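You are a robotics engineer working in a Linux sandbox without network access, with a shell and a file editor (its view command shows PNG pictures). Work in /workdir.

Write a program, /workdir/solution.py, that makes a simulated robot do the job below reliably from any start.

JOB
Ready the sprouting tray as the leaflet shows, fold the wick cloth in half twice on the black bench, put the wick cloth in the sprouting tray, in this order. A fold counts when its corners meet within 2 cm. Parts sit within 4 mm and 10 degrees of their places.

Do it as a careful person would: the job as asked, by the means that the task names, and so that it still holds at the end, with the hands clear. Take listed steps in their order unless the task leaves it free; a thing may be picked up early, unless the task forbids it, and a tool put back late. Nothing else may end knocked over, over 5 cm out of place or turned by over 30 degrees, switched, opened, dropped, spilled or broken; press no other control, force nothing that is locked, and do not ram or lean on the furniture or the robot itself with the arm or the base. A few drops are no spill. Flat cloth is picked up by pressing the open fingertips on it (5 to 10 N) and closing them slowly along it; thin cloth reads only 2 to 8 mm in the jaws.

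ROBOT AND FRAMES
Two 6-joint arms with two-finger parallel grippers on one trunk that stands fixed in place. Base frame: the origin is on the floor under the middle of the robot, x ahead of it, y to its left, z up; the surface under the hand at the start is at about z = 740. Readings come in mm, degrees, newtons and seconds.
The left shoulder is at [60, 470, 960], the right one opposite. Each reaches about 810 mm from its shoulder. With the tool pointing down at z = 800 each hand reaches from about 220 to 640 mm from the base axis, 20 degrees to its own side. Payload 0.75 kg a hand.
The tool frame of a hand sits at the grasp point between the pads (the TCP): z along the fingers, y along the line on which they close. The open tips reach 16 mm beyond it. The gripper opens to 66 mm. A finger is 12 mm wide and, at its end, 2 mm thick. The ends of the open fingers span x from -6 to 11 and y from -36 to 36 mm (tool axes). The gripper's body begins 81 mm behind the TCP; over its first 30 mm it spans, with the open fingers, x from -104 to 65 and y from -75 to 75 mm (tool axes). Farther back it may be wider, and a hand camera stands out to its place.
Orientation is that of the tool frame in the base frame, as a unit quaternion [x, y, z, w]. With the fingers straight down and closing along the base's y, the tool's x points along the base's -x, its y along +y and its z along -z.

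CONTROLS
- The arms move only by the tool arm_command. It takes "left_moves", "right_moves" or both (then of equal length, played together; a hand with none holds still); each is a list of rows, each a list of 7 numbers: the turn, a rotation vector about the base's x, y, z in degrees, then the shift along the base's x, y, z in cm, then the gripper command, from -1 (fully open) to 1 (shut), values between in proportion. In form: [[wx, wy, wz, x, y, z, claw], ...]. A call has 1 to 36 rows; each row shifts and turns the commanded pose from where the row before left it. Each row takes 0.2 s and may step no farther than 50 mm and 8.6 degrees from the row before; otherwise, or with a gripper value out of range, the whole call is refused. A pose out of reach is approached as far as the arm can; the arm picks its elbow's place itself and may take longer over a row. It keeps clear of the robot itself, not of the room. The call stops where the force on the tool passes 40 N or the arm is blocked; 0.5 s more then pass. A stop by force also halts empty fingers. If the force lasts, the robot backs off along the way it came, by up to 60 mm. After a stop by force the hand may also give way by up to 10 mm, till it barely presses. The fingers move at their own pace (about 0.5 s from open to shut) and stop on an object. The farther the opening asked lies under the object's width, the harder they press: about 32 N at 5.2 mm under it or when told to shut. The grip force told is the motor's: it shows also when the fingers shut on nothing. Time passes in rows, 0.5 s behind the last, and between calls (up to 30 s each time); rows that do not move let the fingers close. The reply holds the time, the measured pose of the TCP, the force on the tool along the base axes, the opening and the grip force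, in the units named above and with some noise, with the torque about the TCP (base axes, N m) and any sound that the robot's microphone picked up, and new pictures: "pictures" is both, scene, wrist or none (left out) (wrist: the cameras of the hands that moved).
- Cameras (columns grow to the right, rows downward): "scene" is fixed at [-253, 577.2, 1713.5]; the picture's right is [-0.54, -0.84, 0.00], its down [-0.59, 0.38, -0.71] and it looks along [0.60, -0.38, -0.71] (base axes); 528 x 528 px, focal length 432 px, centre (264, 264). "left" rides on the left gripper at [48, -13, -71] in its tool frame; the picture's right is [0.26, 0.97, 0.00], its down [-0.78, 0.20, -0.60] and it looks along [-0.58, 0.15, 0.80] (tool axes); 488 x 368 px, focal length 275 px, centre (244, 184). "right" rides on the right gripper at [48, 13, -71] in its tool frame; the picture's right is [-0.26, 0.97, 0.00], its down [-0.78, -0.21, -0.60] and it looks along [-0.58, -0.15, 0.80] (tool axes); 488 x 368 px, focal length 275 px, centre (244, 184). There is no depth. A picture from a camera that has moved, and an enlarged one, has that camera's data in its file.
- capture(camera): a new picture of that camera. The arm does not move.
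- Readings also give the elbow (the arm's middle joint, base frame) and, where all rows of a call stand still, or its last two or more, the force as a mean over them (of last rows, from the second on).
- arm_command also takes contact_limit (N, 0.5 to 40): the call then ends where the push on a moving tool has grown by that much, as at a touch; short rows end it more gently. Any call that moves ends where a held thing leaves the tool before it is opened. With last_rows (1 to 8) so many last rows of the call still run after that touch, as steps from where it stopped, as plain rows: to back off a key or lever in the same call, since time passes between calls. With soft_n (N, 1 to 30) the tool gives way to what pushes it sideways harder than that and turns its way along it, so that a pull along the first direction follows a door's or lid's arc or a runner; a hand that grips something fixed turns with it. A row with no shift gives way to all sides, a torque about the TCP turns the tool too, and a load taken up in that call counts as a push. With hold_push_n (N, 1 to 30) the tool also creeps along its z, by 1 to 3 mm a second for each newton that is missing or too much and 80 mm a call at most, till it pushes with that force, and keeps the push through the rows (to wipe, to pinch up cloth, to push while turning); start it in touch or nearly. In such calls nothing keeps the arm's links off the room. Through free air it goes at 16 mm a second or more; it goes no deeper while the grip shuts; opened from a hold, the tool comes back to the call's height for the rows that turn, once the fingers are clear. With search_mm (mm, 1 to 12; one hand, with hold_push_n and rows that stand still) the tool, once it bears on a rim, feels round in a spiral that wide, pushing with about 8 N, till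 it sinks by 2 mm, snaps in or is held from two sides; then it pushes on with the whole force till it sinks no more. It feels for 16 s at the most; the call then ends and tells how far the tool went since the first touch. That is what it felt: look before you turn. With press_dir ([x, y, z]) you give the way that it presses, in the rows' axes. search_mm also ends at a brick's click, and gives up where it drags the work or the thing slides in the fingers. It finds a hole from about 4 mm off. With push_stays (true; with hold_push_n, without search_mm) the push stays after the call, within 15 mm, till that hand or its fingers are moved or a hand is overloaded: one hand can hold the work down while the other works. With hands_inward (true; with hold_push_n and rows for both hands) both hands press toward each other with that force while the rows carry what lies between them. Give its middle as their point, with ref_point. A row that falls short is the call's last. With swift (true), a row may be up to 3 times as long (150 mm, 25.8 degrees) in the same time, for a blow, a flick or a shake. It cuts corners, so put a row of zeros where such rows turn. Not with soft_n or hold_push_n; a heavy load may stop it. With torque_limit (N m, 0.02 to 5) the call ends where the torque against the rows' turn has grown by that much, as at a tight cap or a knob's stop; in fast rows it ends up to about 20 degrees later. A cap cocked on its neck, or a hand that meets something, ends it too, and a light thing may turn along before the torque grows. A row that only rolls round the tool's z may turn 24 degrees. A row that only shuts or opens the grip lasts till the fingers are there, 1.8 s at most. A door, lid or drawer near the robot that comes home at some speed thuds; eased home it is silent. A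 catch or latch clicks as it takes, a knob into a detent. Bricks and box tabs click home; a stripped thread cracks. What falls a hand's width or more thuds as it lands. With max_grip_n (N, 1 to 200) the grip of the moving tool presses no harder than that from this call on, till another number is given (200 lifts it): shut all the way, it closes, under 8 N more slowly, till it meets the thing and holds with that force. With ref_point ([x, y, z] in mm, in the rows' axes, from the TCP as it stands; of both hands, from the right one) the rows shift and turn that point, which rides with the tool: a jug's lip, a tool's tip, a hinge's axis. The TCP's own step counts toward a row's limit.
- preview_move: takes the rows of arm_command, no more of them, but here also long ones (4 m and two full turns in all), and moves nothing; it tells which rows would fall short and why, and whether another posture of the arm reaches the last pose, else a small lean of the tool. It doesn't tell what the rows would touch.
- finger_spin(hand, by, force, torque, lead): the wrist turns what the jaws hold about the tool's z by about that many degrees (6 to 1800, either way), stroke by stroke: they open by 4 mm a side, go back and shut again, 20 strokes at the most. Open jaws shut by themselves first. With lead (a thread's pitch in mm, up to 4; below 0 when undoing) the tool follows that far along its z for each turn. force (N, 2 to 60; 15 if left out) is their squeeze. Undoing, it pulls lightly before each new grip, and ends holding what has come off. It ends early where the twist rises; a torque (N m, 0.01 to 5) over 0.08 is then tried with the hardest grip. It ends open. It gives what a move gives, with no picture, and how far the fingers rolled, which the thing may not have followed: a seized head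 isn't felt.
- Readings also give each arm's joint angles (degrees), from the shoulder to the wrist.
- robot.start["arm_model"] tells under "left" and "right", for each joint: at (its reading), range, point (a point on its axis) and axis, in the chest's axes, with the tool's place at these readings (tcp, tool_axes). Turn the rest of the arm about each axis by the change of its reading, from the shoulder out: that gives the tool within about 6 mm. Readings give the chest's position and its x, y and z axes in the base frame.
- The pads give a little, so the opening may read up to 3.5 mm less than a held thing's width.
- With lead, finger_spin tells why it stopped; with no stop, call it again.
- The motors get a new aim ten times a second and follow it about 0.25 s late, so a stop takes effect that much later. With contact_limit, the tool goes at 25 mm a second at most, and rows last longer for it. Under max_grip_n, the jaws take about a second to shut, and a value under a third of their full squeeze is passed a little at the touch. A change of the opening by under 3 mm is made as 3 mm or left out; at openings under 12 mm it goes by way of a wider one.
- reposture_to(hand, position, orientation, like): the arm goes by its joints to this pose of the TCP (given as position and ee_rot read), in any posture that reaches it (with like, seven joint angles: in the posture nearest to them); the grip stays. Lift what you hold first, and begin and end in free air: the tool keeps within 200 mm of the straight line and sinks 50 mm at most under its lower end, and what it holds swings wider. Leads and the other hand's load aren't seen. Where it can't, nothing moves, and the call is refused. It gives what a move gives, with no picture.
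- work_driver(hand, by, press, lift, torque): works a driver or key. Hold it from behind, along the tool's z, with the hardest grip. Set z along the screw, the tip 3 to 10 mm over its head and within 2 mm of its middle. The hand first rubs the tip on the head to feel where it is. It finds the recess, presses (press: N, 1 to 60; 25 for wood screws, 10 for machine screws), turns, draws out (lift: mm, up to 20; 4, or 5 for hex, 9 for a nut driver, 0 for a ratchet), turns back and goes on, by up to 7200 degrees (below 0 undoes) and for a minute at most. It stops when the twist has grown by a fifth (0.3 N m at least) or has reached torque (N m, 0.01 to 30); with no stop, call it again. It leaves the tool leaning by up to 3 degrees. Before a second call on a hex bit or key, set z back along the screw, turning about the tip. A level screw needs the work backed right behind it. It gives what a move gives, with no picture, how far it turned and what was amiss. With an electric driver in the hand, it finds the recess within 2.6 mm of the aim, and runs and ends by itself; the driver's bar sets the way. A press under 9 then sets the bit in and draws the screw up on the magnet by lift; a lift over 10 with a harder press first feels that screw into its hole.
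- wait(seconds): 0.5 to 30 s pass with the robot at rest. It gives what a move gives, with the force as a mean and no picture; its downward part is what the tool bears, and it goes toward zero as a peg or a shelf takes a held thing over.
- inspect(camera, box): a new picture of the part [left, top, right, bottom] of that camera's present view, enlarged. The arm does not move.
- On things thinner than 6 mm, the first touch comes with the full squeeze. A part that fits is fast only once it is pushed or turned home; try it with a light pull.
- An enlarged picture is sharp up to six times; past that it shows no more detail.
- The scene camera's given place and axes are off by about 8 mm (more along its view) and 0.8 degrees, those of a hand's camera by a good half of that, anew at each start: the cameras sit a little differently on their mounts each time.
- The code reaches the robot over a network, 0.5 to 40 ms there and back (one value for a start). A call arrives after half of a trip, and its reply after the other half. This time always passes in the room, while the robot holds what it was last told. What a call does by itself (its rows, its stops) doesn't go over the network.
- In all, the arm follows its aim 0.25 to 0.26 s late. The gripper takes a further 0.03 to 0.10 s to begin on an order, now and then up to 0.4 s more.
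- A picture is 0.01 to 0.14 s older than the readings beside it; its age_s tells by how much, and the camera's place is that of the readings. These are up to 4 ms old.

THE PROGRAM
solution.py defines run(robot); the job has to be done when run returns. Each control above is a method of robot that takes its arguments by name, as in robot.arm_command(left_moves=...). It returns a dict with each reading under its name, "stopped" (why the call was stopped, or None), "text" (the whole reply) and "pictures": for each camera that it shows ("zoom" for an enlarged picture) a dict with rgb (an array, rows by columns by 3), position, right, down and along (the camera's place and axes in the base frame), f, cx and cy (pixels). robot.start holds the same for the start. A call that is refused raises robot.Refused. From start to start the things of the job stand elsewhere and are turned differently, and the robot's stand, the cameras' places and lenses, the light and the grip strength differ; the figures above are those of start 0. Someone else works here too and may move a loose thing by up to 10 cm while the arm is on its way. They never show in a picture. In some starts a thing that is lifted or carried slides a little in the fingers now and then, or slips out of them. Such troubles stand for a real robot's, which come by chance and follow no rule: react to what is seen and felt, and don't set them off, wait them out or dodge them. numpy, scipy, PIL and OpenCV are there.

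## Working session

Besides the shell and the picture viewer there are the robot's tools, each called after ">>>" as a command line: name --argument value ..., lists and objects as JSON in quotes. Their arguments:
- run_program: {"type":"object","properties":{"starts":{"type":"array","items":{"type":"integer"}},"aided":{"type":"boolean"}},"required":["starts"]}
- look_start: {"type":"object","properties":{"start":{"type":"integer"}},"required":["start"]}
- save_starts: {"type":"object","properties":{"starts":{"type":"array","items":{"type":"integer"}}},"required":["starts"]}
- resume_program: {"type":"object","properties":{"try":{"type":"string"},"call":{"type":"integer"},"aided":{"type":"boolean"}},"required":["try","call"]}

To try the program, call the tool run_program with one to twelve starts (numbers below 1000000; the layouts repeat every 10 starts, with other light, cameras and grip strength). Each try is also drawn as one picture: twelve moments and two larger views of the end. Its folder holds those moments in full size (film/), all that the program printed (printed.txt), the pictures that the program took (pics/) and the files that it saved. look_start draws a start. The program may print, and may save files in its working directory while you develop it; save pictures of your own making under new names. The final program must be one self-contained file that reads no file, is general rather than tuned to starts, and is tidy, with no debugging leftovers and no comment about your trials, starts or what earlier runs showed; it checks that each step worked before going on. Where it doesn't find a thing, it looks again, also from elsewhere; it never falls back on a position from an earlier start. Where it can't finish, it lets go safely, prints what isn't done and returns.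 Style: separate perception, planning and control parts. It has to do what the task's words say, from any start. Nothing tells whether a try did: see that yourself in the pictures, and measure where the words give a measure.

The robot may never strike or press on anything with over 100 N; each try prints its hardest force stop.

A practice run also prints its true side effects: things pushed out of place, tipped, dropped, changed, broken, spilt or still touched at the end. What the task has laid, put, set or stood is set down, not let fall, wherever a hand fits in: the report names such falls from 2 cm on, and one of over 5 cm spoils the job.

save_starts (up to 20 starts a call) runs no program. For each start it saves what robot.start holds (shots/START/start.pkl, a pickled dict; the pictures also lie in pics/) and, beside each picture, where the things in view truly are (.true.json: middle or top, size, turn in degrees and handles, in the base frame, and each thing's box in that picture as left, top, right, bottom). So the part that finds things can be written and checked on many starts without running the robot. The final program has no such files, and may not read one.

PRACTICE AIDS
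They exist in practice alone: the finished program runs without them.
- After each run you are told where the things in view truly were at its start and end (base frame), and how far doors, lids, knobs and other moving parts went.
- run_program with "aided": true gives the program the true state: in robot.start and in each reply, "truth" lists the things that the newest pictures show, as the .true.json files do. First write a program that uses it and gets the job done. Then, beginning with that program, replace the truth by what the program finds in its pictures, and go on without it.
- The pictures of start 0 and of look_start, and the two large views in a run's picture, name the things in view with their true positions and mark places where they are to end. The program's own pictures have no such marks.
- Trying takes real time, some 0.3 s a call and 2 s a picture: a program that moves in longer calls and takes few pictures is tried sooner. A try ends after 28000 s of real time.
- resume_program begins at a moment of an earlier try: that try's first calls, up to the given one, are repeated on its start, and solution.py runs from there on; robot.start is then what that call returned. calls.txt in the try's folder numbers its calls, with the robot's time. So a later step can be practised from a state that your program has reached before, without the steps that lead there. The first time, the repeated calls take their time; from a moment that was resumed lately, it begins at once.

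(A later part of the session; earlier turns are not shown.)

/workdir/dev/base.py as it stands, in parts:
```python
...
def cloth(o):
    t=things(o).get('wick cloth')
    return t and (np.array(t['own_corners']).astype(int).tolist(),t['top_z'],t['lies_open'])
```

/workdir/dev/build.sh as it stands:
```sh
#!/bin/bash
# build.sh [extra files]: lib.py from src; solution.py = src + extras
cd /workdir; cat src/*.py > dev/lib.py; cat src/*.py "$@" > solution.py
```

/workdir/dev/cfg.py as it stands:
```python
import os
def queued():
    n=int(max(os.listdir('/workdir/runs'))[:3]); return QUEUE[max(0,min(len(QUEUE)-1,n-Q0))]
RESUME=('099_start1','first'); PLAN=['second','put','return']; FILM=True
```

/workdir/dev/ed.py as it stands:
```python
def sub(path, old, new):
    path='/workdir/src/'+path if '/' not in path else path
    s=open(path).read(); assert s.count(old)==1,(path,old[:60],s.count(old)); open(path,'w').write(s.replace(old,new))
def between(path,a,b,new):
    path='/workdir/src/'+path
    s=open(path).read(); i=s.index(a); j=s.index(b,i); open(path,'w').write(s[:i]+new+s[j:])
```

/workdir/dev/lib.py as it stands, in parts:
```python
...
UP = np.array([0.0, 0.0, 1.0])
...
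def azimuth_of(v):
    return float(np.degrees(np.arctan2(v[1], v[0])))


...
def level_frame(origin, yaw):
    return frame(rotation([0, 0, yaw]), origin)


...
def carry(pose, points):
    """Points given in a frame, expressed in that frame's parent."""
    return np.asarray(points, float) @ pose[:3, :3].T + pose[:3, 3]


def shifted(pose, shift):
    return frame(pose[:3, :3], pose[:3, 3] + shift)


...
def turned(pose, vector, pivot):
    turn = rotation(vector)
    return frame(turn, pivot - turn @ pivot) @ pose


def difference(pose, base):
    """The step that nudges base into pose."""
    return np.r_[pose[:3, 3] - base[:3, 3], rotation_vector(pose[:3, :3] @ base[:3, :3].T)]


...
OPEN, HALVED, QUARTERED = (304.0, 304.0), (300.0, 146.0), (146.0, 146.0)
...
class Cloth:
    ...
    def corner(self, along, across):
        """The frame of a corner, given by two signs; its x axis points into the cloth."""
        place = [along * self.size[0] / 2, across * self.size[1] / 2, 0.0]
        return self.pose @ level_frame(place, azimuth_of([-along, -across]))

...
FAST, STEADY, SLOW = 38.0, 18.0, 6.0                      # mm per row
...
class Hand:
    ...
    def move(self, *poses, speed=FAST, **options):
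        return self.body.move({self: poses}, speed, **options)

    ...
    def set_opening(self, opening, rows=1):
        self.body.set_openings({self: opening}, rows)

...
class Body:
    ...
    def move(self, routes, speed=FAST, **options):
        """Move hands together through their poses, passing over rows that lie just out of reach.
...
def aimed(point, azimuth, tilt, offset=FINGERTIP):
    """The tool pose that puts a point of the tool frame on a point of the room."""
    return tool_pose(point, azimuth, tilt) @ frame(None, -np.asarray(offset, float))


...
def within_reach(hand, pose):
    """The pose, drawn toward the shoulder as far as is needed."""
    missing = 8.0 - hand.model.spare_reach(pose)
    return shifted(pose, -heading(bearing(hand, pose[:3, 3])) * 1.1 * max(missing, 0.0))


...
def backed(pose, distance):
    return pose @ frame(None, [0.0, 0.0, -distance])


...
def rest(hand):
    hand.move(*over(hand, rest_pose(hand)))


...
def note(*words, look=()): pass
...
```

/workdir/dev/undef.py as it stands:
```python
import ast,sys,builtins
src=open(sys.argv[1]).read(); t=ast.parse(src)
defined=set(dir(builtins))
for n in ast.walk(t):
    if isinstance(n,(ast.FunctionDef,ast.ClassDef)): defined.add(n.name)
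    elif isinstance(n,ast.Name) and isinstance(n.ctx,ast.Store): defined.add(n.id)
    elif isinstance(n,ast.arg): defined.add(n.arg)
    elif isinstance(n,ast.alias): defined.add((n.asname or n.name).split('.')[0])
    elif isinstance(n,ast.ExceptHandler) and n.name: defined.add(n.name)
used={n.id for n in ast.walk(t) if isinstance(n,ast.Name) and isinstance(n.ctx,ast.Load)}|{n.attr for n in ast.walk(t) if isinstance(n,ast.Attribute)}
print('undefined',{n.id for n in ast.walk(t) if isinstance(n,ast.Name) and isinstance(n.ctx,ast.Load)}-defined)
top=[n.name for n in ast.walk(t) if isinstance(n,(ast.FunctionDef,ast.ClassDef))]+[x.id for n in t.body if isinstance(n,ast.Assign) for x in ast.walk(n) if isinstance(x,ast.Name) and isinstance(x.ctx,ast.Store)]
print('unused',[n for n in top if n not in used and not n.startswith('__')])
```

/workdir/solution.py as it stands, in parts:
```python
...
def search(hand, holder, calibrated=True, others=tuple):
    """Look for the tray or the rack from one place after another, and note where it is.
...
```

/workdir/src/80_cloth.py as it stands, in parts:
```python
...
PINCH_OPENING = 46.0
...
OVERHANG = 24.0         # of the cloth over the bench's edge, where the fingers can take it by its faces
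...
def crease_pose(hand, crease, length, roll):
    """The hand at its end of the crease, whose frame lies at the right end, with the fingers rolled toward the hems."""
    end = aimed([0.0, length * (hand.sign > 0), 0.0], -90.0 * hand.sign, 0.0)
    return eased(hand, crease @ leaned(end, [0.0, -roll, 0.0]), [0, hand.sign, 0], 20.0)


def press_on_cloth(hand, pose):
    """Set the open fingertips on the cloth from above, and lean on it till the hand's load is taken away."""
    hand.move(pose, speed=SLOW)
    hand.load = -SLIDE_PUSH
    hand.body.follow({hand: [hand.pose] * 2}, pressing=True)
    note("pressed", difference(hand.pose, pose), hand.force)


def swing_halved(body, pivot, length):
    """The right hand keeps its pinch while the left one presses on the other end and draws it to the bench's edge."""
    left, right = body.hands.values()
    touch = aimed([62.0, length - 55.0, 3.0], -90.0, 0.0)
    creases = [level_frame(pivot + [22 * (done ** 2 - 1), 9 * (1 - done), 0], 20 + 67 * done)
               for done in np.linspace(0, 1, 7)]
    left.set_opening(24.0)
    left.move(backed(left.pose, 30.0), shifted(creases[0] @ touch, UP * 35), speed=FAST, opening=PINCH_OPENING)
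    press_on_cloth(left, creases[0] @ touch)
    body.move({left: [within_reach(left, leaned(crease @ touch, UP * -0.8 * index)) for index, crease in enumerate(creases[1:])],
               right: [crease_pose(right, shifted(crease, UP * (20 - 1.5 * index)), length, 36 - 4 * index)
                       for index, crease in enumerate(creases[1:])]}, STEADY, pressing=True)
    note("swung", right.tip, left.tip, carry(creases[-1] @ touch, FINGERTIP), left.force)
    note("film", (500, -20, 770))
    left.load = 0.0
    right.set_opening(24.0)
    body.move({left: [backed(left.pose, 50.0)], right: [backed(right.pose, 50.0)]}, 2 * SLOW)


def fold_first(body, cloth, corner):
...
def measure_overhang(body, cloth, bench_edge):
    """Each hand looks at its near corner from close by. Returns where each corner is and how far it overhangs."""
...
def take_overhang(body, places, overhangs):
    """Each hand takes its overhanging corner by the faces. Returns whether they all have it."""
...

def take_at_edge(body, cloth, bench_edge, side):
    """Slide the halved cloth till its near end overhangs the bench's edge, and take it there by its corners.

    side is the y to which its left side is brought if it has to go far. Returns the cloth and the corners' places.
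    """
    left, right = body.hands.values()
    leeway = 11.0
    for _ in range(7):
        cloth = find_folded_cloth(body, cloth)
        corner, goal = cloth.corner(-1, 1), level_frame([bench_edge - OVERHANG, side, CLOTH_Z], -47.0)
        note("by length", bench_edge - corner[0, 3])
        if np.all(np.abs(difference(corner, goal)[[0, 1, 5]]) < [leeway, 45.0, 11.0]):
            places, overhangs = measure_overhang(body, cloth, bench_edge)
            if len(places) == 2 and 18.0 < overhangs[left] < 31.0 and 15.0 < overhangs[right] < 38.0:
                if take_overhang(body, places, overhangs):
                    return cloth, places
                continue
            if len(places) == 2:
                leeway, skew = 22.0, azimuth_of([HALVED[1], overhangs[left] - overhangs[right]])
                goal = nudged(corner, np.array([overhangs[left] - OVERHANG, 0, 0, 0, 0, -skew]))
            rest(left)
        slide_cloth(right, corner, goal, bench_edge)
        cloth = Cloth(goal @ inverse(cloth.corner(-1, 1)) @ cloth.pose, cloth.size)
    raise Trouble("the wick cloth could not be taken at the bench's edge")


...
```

View /workdir/view/a.png

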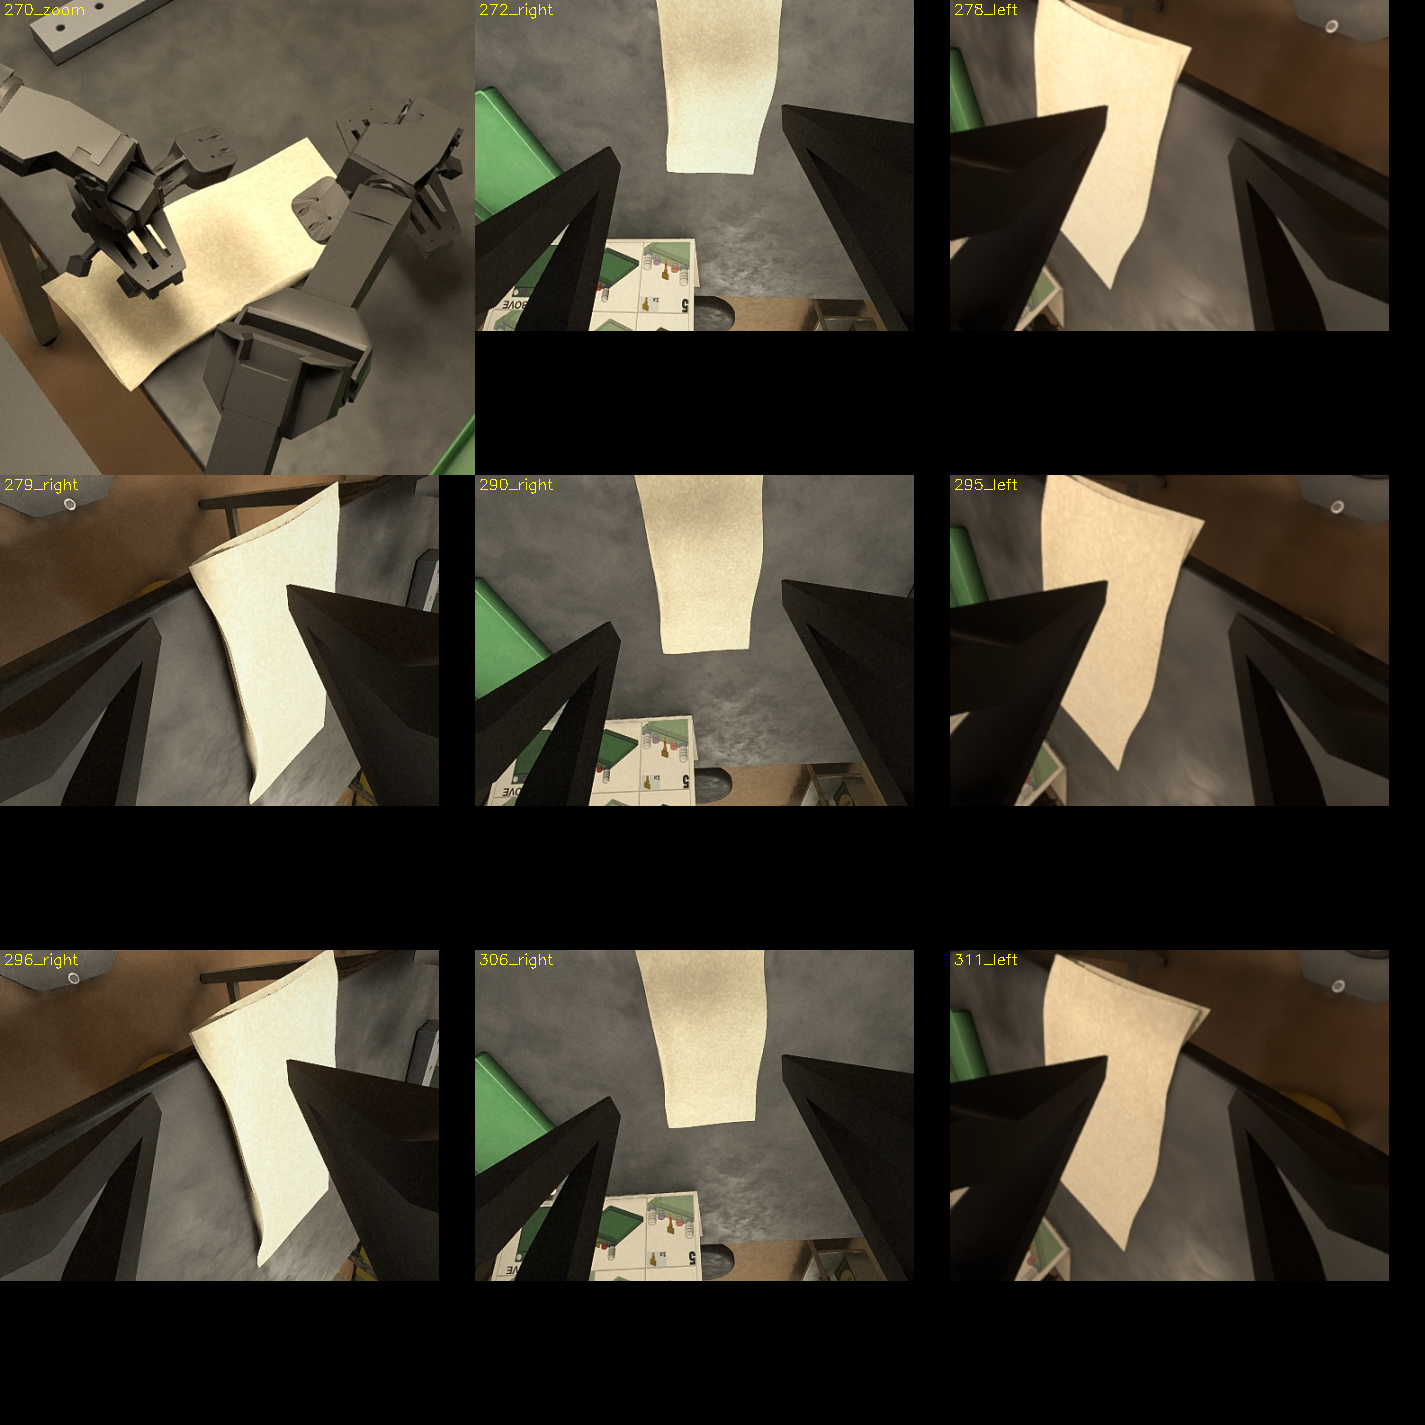

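```bash
cd /workdir/dev; for r in 093 094 095; do grep -h -B3 "overhang left" ../runs/${r}*/notes.txt | grep -v touch | cut -c1-120;  grep -h -A1 "== second" ../runs/${r}*/notes.txt | cut -c1-120; grep -h -B2 "== done first" ../runs/${r}*/notes.txt | head -2 | cut -c1-120; grep -h "bench edge\|pinched\|closed" ../runs/${r}*/notes.txt | cut -c1-130; done; python3 - <<'E'
from ed import *
between('80_cloth.py','''def swing_halved(body, pivot, length):''','''    note("swung"''','''def swing_halved(body, pivot, length):
    """The right hand keeps its pinch while the left one presses on the other end and draws it to the bench's edge.

    They draw apart a little on the way, so that the crease ends up straight.
    """
    left, right = body.hands.values()
    touch = aimed([58.0, length - 55.0, 3.0], -90.0, 0.0)
    stages = np.linspace(0, 1, 7)
    creases = [level_frame(pivot + [22 * (done ** 2 - 1), 9 * (1 - done), 0], 20 + 67 * done) for done in stages]
    left.set_opening(24.0)
    left.move(backed(left.pose, 30.0), shifted(creases[0] @ touch, UP * 35), speed=FAST, opening=PINCH_OPENING)
    press_on_cloth(left, creases[0] @ touch)
    routes = {left: [], right: []}
    for crease, done in zip(creases[1:], stages[1:]):
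        apart = crease[:3, 1] * done
        routes[left].append(within_reach(left, shifted(crease @ touch, 5.0 * apart)))
        routes[right].append(crease_pose(right, shifted(crease, UP * (21.5 - 9 * done) - 7.0 * apart), length, 40 - 24 * done))
    body.move(routes, STEADY, pressing=True)
''')
between('80_cloth.py','''        note("by length"''','''            rest(left)
''','''        by_length = bench_edge - corner[0, 3]
        note("by length", by_length)
        if np.all(np.abs(difference(corner, goal)[[0, 1, 5]]) < [leeway, 45.0, 11.0]):
            places, overhangs = measure_overhang(body, cloth, bench_edge)
            if len(places) == 2:
                if overhangs[left] > 27.0:      # it droops by now, and may be longer than it looks
                    overhangs[left] = max(overhangs[left], by_length)
                if 18.0 < overhangs[left] < 31.0 and 14.0 < overhangs[right] < 38.0:
                    if take_overhang(body, places, overhangs):
                        return cloth, places
                    continue
                leeway, goal = 22.0, evened_corner(cloth, overhangs[left], overhangs[right])
''')
sub('80_cloth.py','''def take_at_edge(body''','''def evened_corner(cloth, left, right):
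    """Where the near left corner has to go for both corners to overhang alike, given their overhangs now.

    A cloth that is drawn sideways by one end turns about a point near its other end.
    """
    turn = np.clip(azimuth_of([HALVED[1], right - left + 3.0]), -4.0, 4.0)
    left += np.radians(turn) * HALVED[1] / 2
    return shifted(turned(cloth.corner(-1, 1), UP * turn, carry(cloth.pose, [100.0, 0.0, 0.0])), [left - OVERHANG, 0, 0])


def take_at_edge(body''')
E
sed -n '/^def take_at_edge/,/^def turn_flap/p' ../src/80_cloth.py
```

```text
[86 142s] by length 28.67
[91 151s]   overhang left [236.   46.1 741.5] 267.00 [285.   41.9 741.5] 31.00
[84 135s] == second
[86 142s] folded [390.2 -32.8 741.5] -2.32 1.00
[81 132s]    TRUE [[237,43,723],[535,38,741],[540,37,741],[240,41,731]] top 760 open 0.52 spread 303
[84 135s]    TRUE [[237,43,723],[535,38,741],[540,38,741],[240,41,731]] top 756 open 0.52 spread 303
[60 88s] bench edge 271.00
[71 109s] pinched (array([ 0.5,  0.5, -2.3]), 2.4) (array([-1.,  1., -2.]), 4.6)
[111 160s] closed (array([242.7,  19.2, 736.6]), 1.9) (array([251.3, -81.1, 742.7]), 1.9)
[139 202s] pinched (array([ 3.1, -0.7, -2.4]), 7.9)
[87 141s] by length 20.53
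[92 150s]   overhang left [239.3  73.3 741.5] 267.50 [285.5  70.3 741.5] 28.20
[85 134s] == second
[87 141s] folded [388.8  -8.9 741.5] -5.64 1.00
[82 131s]    TRUE [[238,70,734],[539,48,741],[546,49,742],[246,72,737]] top 762 open 0.52 spread 309
[85 134s]    TRUE [[238,70,733],[539,48,741],[546,49,742],[246,72,736]] top 756 open 0.53 spread 309
[58 87s] bench edge 267.00
[72 108s] pinched (array([ 0.6, -0.5, -0.9]), 4.0) (array([ 1. , -1.5, -2.2]), 1.9)
[112 159s] closed (array([245.7,  47.6, 739.8]), 1.7) (array([255.5, -49.8, 740.9]), 2.1)
[136 199s] pinched (array([ 4.2, -2.5, -3.2]), 3.4)
[85 142s] by length 21.20
[90 151s]   overhang left [238.5  61.1 741.5] 266.00 [284.   59.6 741.5] 27.54
[83 135s] == second
[85 142s] folded [392.  -18.2 741.5] -5.00 1.00
[80 132s]    TRUE [[240,64,737],[541,43,741],[547,44,742],[247,65,739]] top 763 open 0.51 spread 308
[83 135s]    TRUE [[239,62,735],[540,45,741],[547,47,742],[246,64,738]] top 755 open 0.53 spread 308
[59 86s] bench edge 268.00
[70 109s] pinched (array([ 0.2, -3.1, -0.7]), 5.5) (array([ 1.2, -0.7, -1.1]), 1.8)
[108 161s] closed (array([247. ,  36.2, 738.1]), 1.8) (array([256.4, -58.4, 743.3]), 2.0)
[133 202s] pinched (array([ 4.7, -2.4, -1.7]), 5.9)
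def take_at_edge(body, cloth, bench_edge, side):
    """Slide the halved cloth till its near end overhangs the bench's edge, and take it there by its corners.

    side is the y to which its left side is brought if it has to go far. Returns the cloth and the corners' places.
    """
    left, right = body.hands.values()
    leeway = 11.0
    for _ in range(7):
        cloth = find_folded_cloth(body, cloth)
        corner, goal = cloth.corner(-1, 1), level_frame([bench_edge - OVERHANG, side, CLOTH_Z], -47.0)
        by_length = bench_edge - corner[0, 3]
        note("by length", by_length)
        if np.all(np.abs(difference(corner, goal)[[0, 1, 5]]) < [leeway, 45.0, 11.0]):
            places, overhangs = measure_overhang(body, cloth, bench_edge)
            if len(places) == 2:
                if overhangs[left] > 27.0:      # it droops by now, and may be longer than it looks
                    overhangs[left] = max(overhangs[left], by_length)
                if 18.0 < overhangs[left] < 31.0 and 14.0 < overhangs[right] < 38.0:
                    if take_overhang(body, places, overhangs):
                        return cloth, places
                    continue
                leeway, goal = 22.0, evened_corner(cloth, overhangs[left], overhangs[right])
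            rest(left)
        slide_cloth(right, corner, goal, bench_edge)
        cloth = Cloth(goal @ inverse(cloth.corner(-1, 1)) @ cloth.pose, cloth.size)
    raise Trouble("the wick cloth could not be taken at the bench's edge")


def turn_flap(body, cloth, corners):
```

```bash
cd /workdir; sed -i "s/^RESUME=.*/RESUME=None; PLAN=[]; FILM=True/" dev/cfg.py; dev/build.sh dev/debug.py dev/cfg.py; python3 dev/undef.py solution.py; cat > dev/n.sh <<'E'
#!/bin/bash
# n.sh [from]: notes of the newest run, condensed
cd /workdir; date; r=${R:-$(ls runs | tail -1)}; echo "--- $r"
sed -n "/${1:-.}/,\$p" runs/$r/notes.txt | sed 's/array//g; s/np.float64//g' | grep -v "== done\|touch\|rack \[" | python3 -c "
import sys,re
for l in sys.stdin:
    m=re.search(r'(locate [a-z ]+|held \(\(|seated \(\()\[([^\]]*)\]',l)
    if m and max(abs(float(v)) for v in m[2].split())<3: continue
    if ' down [' in l and '  down' in l and abs(float(l.split('[')[2].split()[0]))<2.5: continue
    print(l.rstrip()[:150])"
cat runs/$r/printed.txt | tail -12
E
chmod +x dev/n.sh
```

```text
undefined {'QUEUE', 'Q0'}
unused ['run', 'truth', 'run', 'queued', 'queued']
```

>>> run_program --starts '[2]' --aided true

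```text
start 2: the program ran to its end; ended at 398 s after 290 calls; force stops 0; side effects: none; picture: runs/101_start2/film.png
truly, at the start (base frame, mm): sprouting tray middle [506.0, -405.0, 753.0], turned -101.0 degrees; drip feeder middle [607.0, 220.0, 789.0], turned -91.0 degrees; dial thermometer middle [415.0, 224.0, 769.0], turned -91.0 degrees; name stake middle [511.0, 222.0, 774.0], turned -91.0 degrees; moisture meter middle [463.0, 223.0, 769.0], turned -91.0 degrees; drip feeder middle [559.0, 221.0, 789.0], turned -91.0 degrees; wick cloth middle [486.0, -56.0, 740.0], its own corners [[325.0, 97.0, 741.0], [333.0, -206.0, 741.0], [637.0, -203.0, 741.0], [629.0, 99.0, 741.0]], 100% lying open; black bench top [615.0, -95.0, 740.0], turned -90.0 degrees; sprouting tray top [485.0, -401.0, 744.0], turned -101.0 degrees; leaflet middle [778.0, -296.0, 873.0], turned -90.0 degrees; socket block middle [511.0, 222.0, 753.0], turned -91.0 degrees
truly, at the end (base frame, mm): sprouting tray middle [516.0, -405.0, 753.0], turned -101.0 degrees; drip feeder middle [642.0, -335.0, 789.0], turned -101.0 degrees; dial thermometer middle [633.0, -380.0, 769.0], turned -100.0 degrees; name stake middle [625.0, -425.0, 774.0], turned -100.0 degrees; moisture meter middle [616.0, -470.0, 769.0], turned -102.0 degrees; drip feeder middle [608.0, -515.0, 789.0], turned -101.0 degrees; wick cloth middle [486.0, -394.0, 747.0], its own corners [[434.0, -298.0, 745.0], [426.0, -310.0, 745.0], [421.0, -324.0, 746.0], [472.0, -297.0, 749.0]], 28% lying open; sprouting tray top [495.0, -401.0, 744.0], turned -101.0 degrees; socket block middle [509.0, 222.0, 753.0], turned -90.0 degrees; leaflet middle [778.0, -296.0, 873.0], turned -90.0 degrees
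```

```bash
/workdir/dev/n.sh
```

```text
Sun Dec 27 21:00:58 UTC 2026
--- 101_start2
[0 0s] == survey
[2 3s]    TRUE [[325,97,741],[333,-206,741],[637,-203,741],[629,99,741]] top 742 open 1.00 spread 433
[19 23s] calibrated left 6 [-0.  -0.3  0.3  5.2 -0.7 -1.   0.1 -0.1] 2.24 [506.  205.6 740. ]
[19 23s] calibrated right 6 [ 0.  -0.1  0.3  1.4 -0.1  2.1 -0.  -0. ] 1.18 [ 612.3 -421.2  740. ]
[20 23s] == fetch
[27 35s] rack gripped 47.70 [-0.5 -1.9  0.3 -0.2 -0.2 -0.1]
[34 47s]    TRUE [[324,97,741],[334,-205,741],[637,-201,741],[628,100,741]] top 742 open 1.00 spread 432
[38 54s] == feeder1
[43 62s] drip feeder at [-1.2  0.3 -0.2  0.4  0.4  0.3]
[44 64s] drip feeder gripped 30.50 [-0.2  0.6 -0.5  0.4  0.2  0.2]Traceback (most recent call last):
  File "<string>", line 5, in <module>
    if m and max(abs(float(v)) for v in m[2].split())<3: continue
             ~~~^^^^^^^^^^^^^^^^^^^^^^^^^^^^^^^^^^^^^
  File "<string>", line 5, in <genexpr>
    if m and max(abs(float(v)) for v in m[2].split())<3: continue
                     ~~~~~^^^
ValueError: could not convert string to float: '0.9,'
```

```bash
cd /workdir; sed -i 's/m\[2\].split())<3/m[2].replace(\x27,\x27,\x27 \x27).split())<3/' dev/n.sh; dev/n.sh feeder1; ls runs/101_start2/pics | grep png | tail -36 | tr '\n' ' '
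```

```text
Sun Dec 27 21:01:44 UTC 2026
--- 101_start2
[38 54s] == feeder1
[43 62s] drip feeder at [-1.2  0.3 -0.2  0.4  0.4  0.3]
[44 64s] drip feeder gripped 30.50 [-0.2  0.6 -0.5  0.4  0.2  0.2]
[51 75s] hover [ 0.6  0.6  0.3 -0.1 -0.3  0.4]
[58 81s] == feeder2
[64 91s] drip feeder at [ 1.   0.3  1.2 -0.2 -0.6  0.5]
[65 93s] drip feeder gripped 30.40 [ 1.7 -0.1  2.1 -0.2 -0.6  0.2]
[74 105s] hover [ 0.1 -0.3 -2.1  0.   0.1  0. ]
[75 107s]   down [ 2.8 -0.9 18.8 -0.2 -0.6 -0.2] [-6.6 -1.9  8.5]
[76 108s]   down [ 2.7 -0.1  7.  -0.4 -1.1 -0.4] [ 2.5 -0.2  3.4]
[77 109s]   down [ 2.7 -0.   1.1 -0.7 -1.8 -0.5] [3.7 0.5 6.8]
[82 113s] == red
[87 121s] dial thermometer at [ 0.1 -0.2 -0.3  0.1 -0.1 -0.3]
[88 123s] dial thermometer gripped 28.30 [ 0.6 -0.1 -0.6  0.   0.1 -0.6]
[98 135s] hover [ 0.4 -0.4 -1.5 -0.  -0.3  0.1]
[105 142s] == purple
[110 150s] moisture meter at [-0.9  0.1  0.8  0.2 -0.1  0.2]
[111 152s] moisture meter gripped 28.30 [-0.3 -0.5  0.8  0.3 -0.5 -0. ]
[113 154s]    TRUE [[323,96,741],[334,-206,741],[637,-201,741],[627,101,741]] top 742 open 1.00 spread 432
[120 164s] hover [-0.6 -0.9 -2.7  0.1 -0.1  0. ]
[127 171s] seated (([ 0.4, -0.5, -1.3,  0.3, -0.2,  3.1]), 68, 0.86)
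[128 171s] == stake
[134 184s] name stake at [-0.1 -1.2  0.2 -0.2 -0.3  0.1]
[135 186s] name stake gripped 28.80 [ 0.1 -0.8  0.7 -0.1 -0.3  0.1]
[137 188s]    TRUE [[321,93,741],[334,-206,741],[637,-201,741],[625,101,741]] top 744 open 1.00 spread 432
[139 192s]   held (([-2.2,  0.6,  4. , -0.2,  0.4, -0.2]), 51, 1.0)
[144 197s] hover [-0.4 -0.9 -0.4 -0.3 -0.1 -0.3]
[146 200s]   down [ 8.1 -0.4 18.7 -0.1 -2.5  0.2] [ 1.6 -1.5 14.1]
[149 202s]   held (([-3.5,  0.8,  0.2,  1.4,  5.3,  0.7]), 41, 0.76)
[149 202s]   locate sprouting tray [ 3.1  0.3  0.   0.  -0.1  0.2] 147 0.85
[152 206s] hover [-0.6  0.5  1.2  0.2 -0.   0. ]
[153 208s]   down [ 2.8  0.3 18.5  0.1 -0.8  0.4] [-3.9  0.4  8.3]
[154 209s]   down [ 7.  -0.2 18.4 -0.  -2.1  0.7] [ 0.6  0.1 12.7]
[157 211s]   locate sprouting tray [ 4.2  0.2  0.1 -0.2  0.   0.2] 168 0.83
[158 213s] hover [ 0.2  0.8  2.6 -0.2  0.1  0.5]
[159 214s]   down [ 3.4  0.2 18.3 -0.3 -1.   0.4] [-2.9  0.1 10.4]
[166 221s] == park
[169 228s]   locate socket block [-10.3 -17.5  -1.5  -0.1   0.2  -1.4] 139 0.99
[176 236s] rack gripped 47.70 [ 0.6 -3.3  2.3 -0.5 -0.3 -0.5]
[183 248s]    TRUE [[322,90,741],[334,-209,741],[638,-203,741],[623,99,741]] top 743 open 1.00 spread 431
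[183 248s]   locate socket block [ 1.  -4.  -1.2 -0.2 -0.  -0.3] 145 1.00
[183 248s] aligned [ -8.  -16.1  -3.2] [-10.2 -17.5  -1.9] [ 1.9 -1. ]
[184 248s] new green 60000.00
[185 248s] == first
[187 253s] bench edge 270.50
[190 257s] cloth [485.6 -62.1 741.5] 2.00 1.00
[190 257s]   corner [324.3  81.8 741.5] [324.7  87.  741.5]
[190 257s]   corner [627.8  97.7 741.5] [627.  100.  741.5]
[190 257s]   hem [476.1  87.3 741.5]
[190 257s]   corner [ 333.8 -211.4  741.5] [ 335.2 -210.7  741.5]
[190 257s]   corner [ 637.7 -216.7  741.5] [ 640.  -208.4  741.5]
[190 257s]   hem [ 487.7 -215.4  741.5]
[193 260s] in place 1.00
[195 264s] down [-0.4 -1.9  1.9] [ 0.4 -0.6  0.6]
[197 268s] pinched (([-0.9, -0. , -2.2]), 1.8) (([-0.1,  0.2, -0.8]), 2.0)
[198 274s] moved [ 2.6 -3.   0.5  0.8  0.  -1.4] [ -0.1   3.7 -11.9  -0.9   0.8   1. ]
[199 274s]    TRUE [[551,259,763],[648,-28,748],[663,-28,760],[570,258,778]] top 905 open 0.14 spread 308
[200 278s] moved [ 1.3 -2.1  6.3  0.4 -0.7 -1. ] [-3.2  3.9 -3.7  0.   0.3  1. ]
[201 278s]    TRUE [[521,247,741],[628,-37,741],[626,-42,741],[517,240,742]] top 781 open 0.50 spread 307
[205 286s] pressed [-1.9  0.9 -3.5 -0.1  0.4  0.3] [-4.2  2.8  9.2]
[206 291s] swung [535.9 -99.3 749.9] [299.  -20.3 740.7] [297.9 -29.6 744.5] [-1.6 11.7  9.6]
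[207 291s]    TRUE [[243,55,720],[534,35,741],[539,33,741],[242,49,727]] top 762 open 0.49 spread 297
[210 294s]    TRUE [[244,55,718],[534,34,741],[539,33,741],[242,49,726]] top 755 open 0.50 spread 297
[210 294s] == second
[212 301s] folded [392.2 -29.2 741.5] -5.32 1.00
[212 301s]   far end -4.00
[212 301s] by length 24.84
[217 310s]   overhang left [243.3  54.5 741.5] 269.00 [287.   48.  741.5] 25.74
[218 310s]   overhang right [ 241.7 -108.   741.5] 267.00 [285.  -97.  741.5] 25.30
[219 310s]    text: left hand would fall short: row 1 (row 1: the arm would meet the robot's body; short by 26.0 mm and 1.0 degrees; no clear posture 
[220 310s]    text: left hand would fall short: row 1 (row 1: the arm would meet the robot's body; short by 22.0 mm and 1.0 degrees; no clear posture 
[221 310s]    text: left hand would fall short: row 1 (row 1: the arm would meet the robot's body; short by 16.0 mm and 1.0 degrees; no clear posture 
[222 310s]    text: left hand would fall short: row 1 (row 1: the arm would meet the robot's body; short by 10.0 mm and 1.0 degrees; no clear posture 
[223 310s]   lean 36.00 -8.00
[224 310s]    text: right hand would fall short: row 1 (row 1: the arm would meet the robot's body; short by 16.0 mm and 1.0 degrees; no clear posture
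[225 310s]    text: right hand would fall short: row 1 (row 1: the arm would meet the robot's body; short by 10.0 mm and 0.0 degrees; no clear posture
[226 310s]   lean 42.00 -3.00
[229 316s]    TRUE [[245,55,716],[534,34,741],[539,33,741],[241,44,728]] top 755 open 0.50 spread 298
[230 316s] at [-7.1  0.2 -1.2] [-8.  -1.4 -1.1]
[232 317s]    TRUE [[238,52,723],[534,34,741],[537,34,741],[236,38,738]] top 755 open 0.51 spread 301
[233 317s] half [-8.1  8.3 -1. ] [-8.1 -9.9 -1.1]
[235 319s]    TRUE [[238,52,723],[534,34,741],[537,34,741],[243,32,736]] top 759 open 0.51 spread 300
[236 319s] in [-2.5  3.2 -0.3] [-2.8 -3.3  1.7]
[238 324s]    TRUE [[237,50,723],[534,35,741],[535,35,742],[242,26,741]] top 765 open 0.49 spread 298
[239 324s] closed (([253.3,  25. , 741.3]), 1.5) (([251.7, -76.9, 746. ]), 7.0)
[241 336s] moved [-3.2 -2.6 -6.1  2.6  0.8 -1. ] [-4.8  2.7 -6.9 -2.1  1.3  0.7]
[242 336s]    TRUE [[418,-94,770],[527,40,741],[528,41,742],[477,-4,839]] top 844 open 0.26 spread 174
[242 336s]   corner [542.   20.2 741.5] None
[243 336s]   corner [ 540.4 -124.8  741.5] [ 557.1 -112.1  741.5]
[244 339s] moved [-4.5 -2.4 -7.2  2.6  1.3 -1. ] [-3.   1.4 -4.9 -2.   1.6  0.3]
[245 339s]    TRUE [[458,-82,763],[525,45,741],[526,45,742],[526,-9,757]] top 783 open 0.24 spread 144
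[246 339s] landed (([524.6,  -5.7, 755.2]), ([529.5,  -3.8, 763. ])) (([553.7, -78. , 757.6]), ([557.1, -79. , 763. ]))
[248 340s]    TRUE [[455,-76,750],[525,45,741],[526,45,742],[534,-5,758]] top 782 open 0.24 spread 140
[249 340s] opened [526.3  -6.2 756.3] [555.6 -79.3 755.9]
[251 342s]    TRUE [[464,-74,745],[528,42,741],[528,42,742],[563,1,743]] top 778 open 0.26 spread 132
[252 342s] backed [522.3  19.2 769.8] [ 552.2 -108.4  767. ]
[254 345s] == put
[256 351s] folded [496.6 -53.2 741.5] 11.30 0.86
[257 351s] new green 0.00
[257 351s] laid [-66.6 344.9] 22.50
[259 355s] in place 1.00
[259 355s]   fold [420.5 -80.7 741.5]
[261 358s] down [-0.3 -0.4  0.7]
[263 362s] pinched (([-0.4, -1.7, -1.3]), 2.7)
[264 362s]    TRUE [[460,-89,744],[516,35,741],[515,35,742],[555,-7,744]] top 778 open 0.25 spread 136
[264 362s] held [420.  -82.3 742.2]
[265 368s] moved [-1.1  2.1 -2.9  0.5  2.4  0.1]
[266 368s]    TRUE [[513,-204,801],[435,-145,741],[436,-147,742],[483,-113,745]] top 813 open 0.21 spread 98
[266 368s] gate [ 531.4 -241.4  798.7]
[267 368s]    TRUE [[507,-201,805],[435,-145,741],[436,-148,742],[483,-113,745]] top 813 open 0.21 spread 91
[267 368s] new green 0.00
[268 372s] moved [-0.4  3.3  5.   0.8 -0.2 -0. ]
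[272 378s]    TRUE [[434,-298,745],[426,-310,745],[421,-324,746],[472,-297,749]] top 764 open 0.28 spread 58
[272 378s] folded [ 496.8 -398.6  741.5] 70.47 0.81
[273 378s] new green 0.00
[273 378s] laid [0.6 6.1] 81.67
[274 378s] == return
[281 387s] rack gripped 47.70 [-0.6 -0.1 -0.1 -0.2 -0.1 -0.1]
233_zoom.png 239_zoom.png 243_zoom.png 245_right.png 251_left.png 252_right.png 263_left.png 264_right.png 266_left.png 267_right.png 269_left.png 270_right.png 272_left.png 273_right.png 277_left.png 278_right.png 280_left.png 281_right.png 283_left.png 284_right.png 286_left.png 287_right.png 289_zoom.png 292_right.png 293_scene.png 295_right.png 300_right.png 302_right.png 303_scene.png 308_right.png 309_scene.png 310_zoom.png 313_left.png 315_left.png 324_left.png 325_zoom.png 
```

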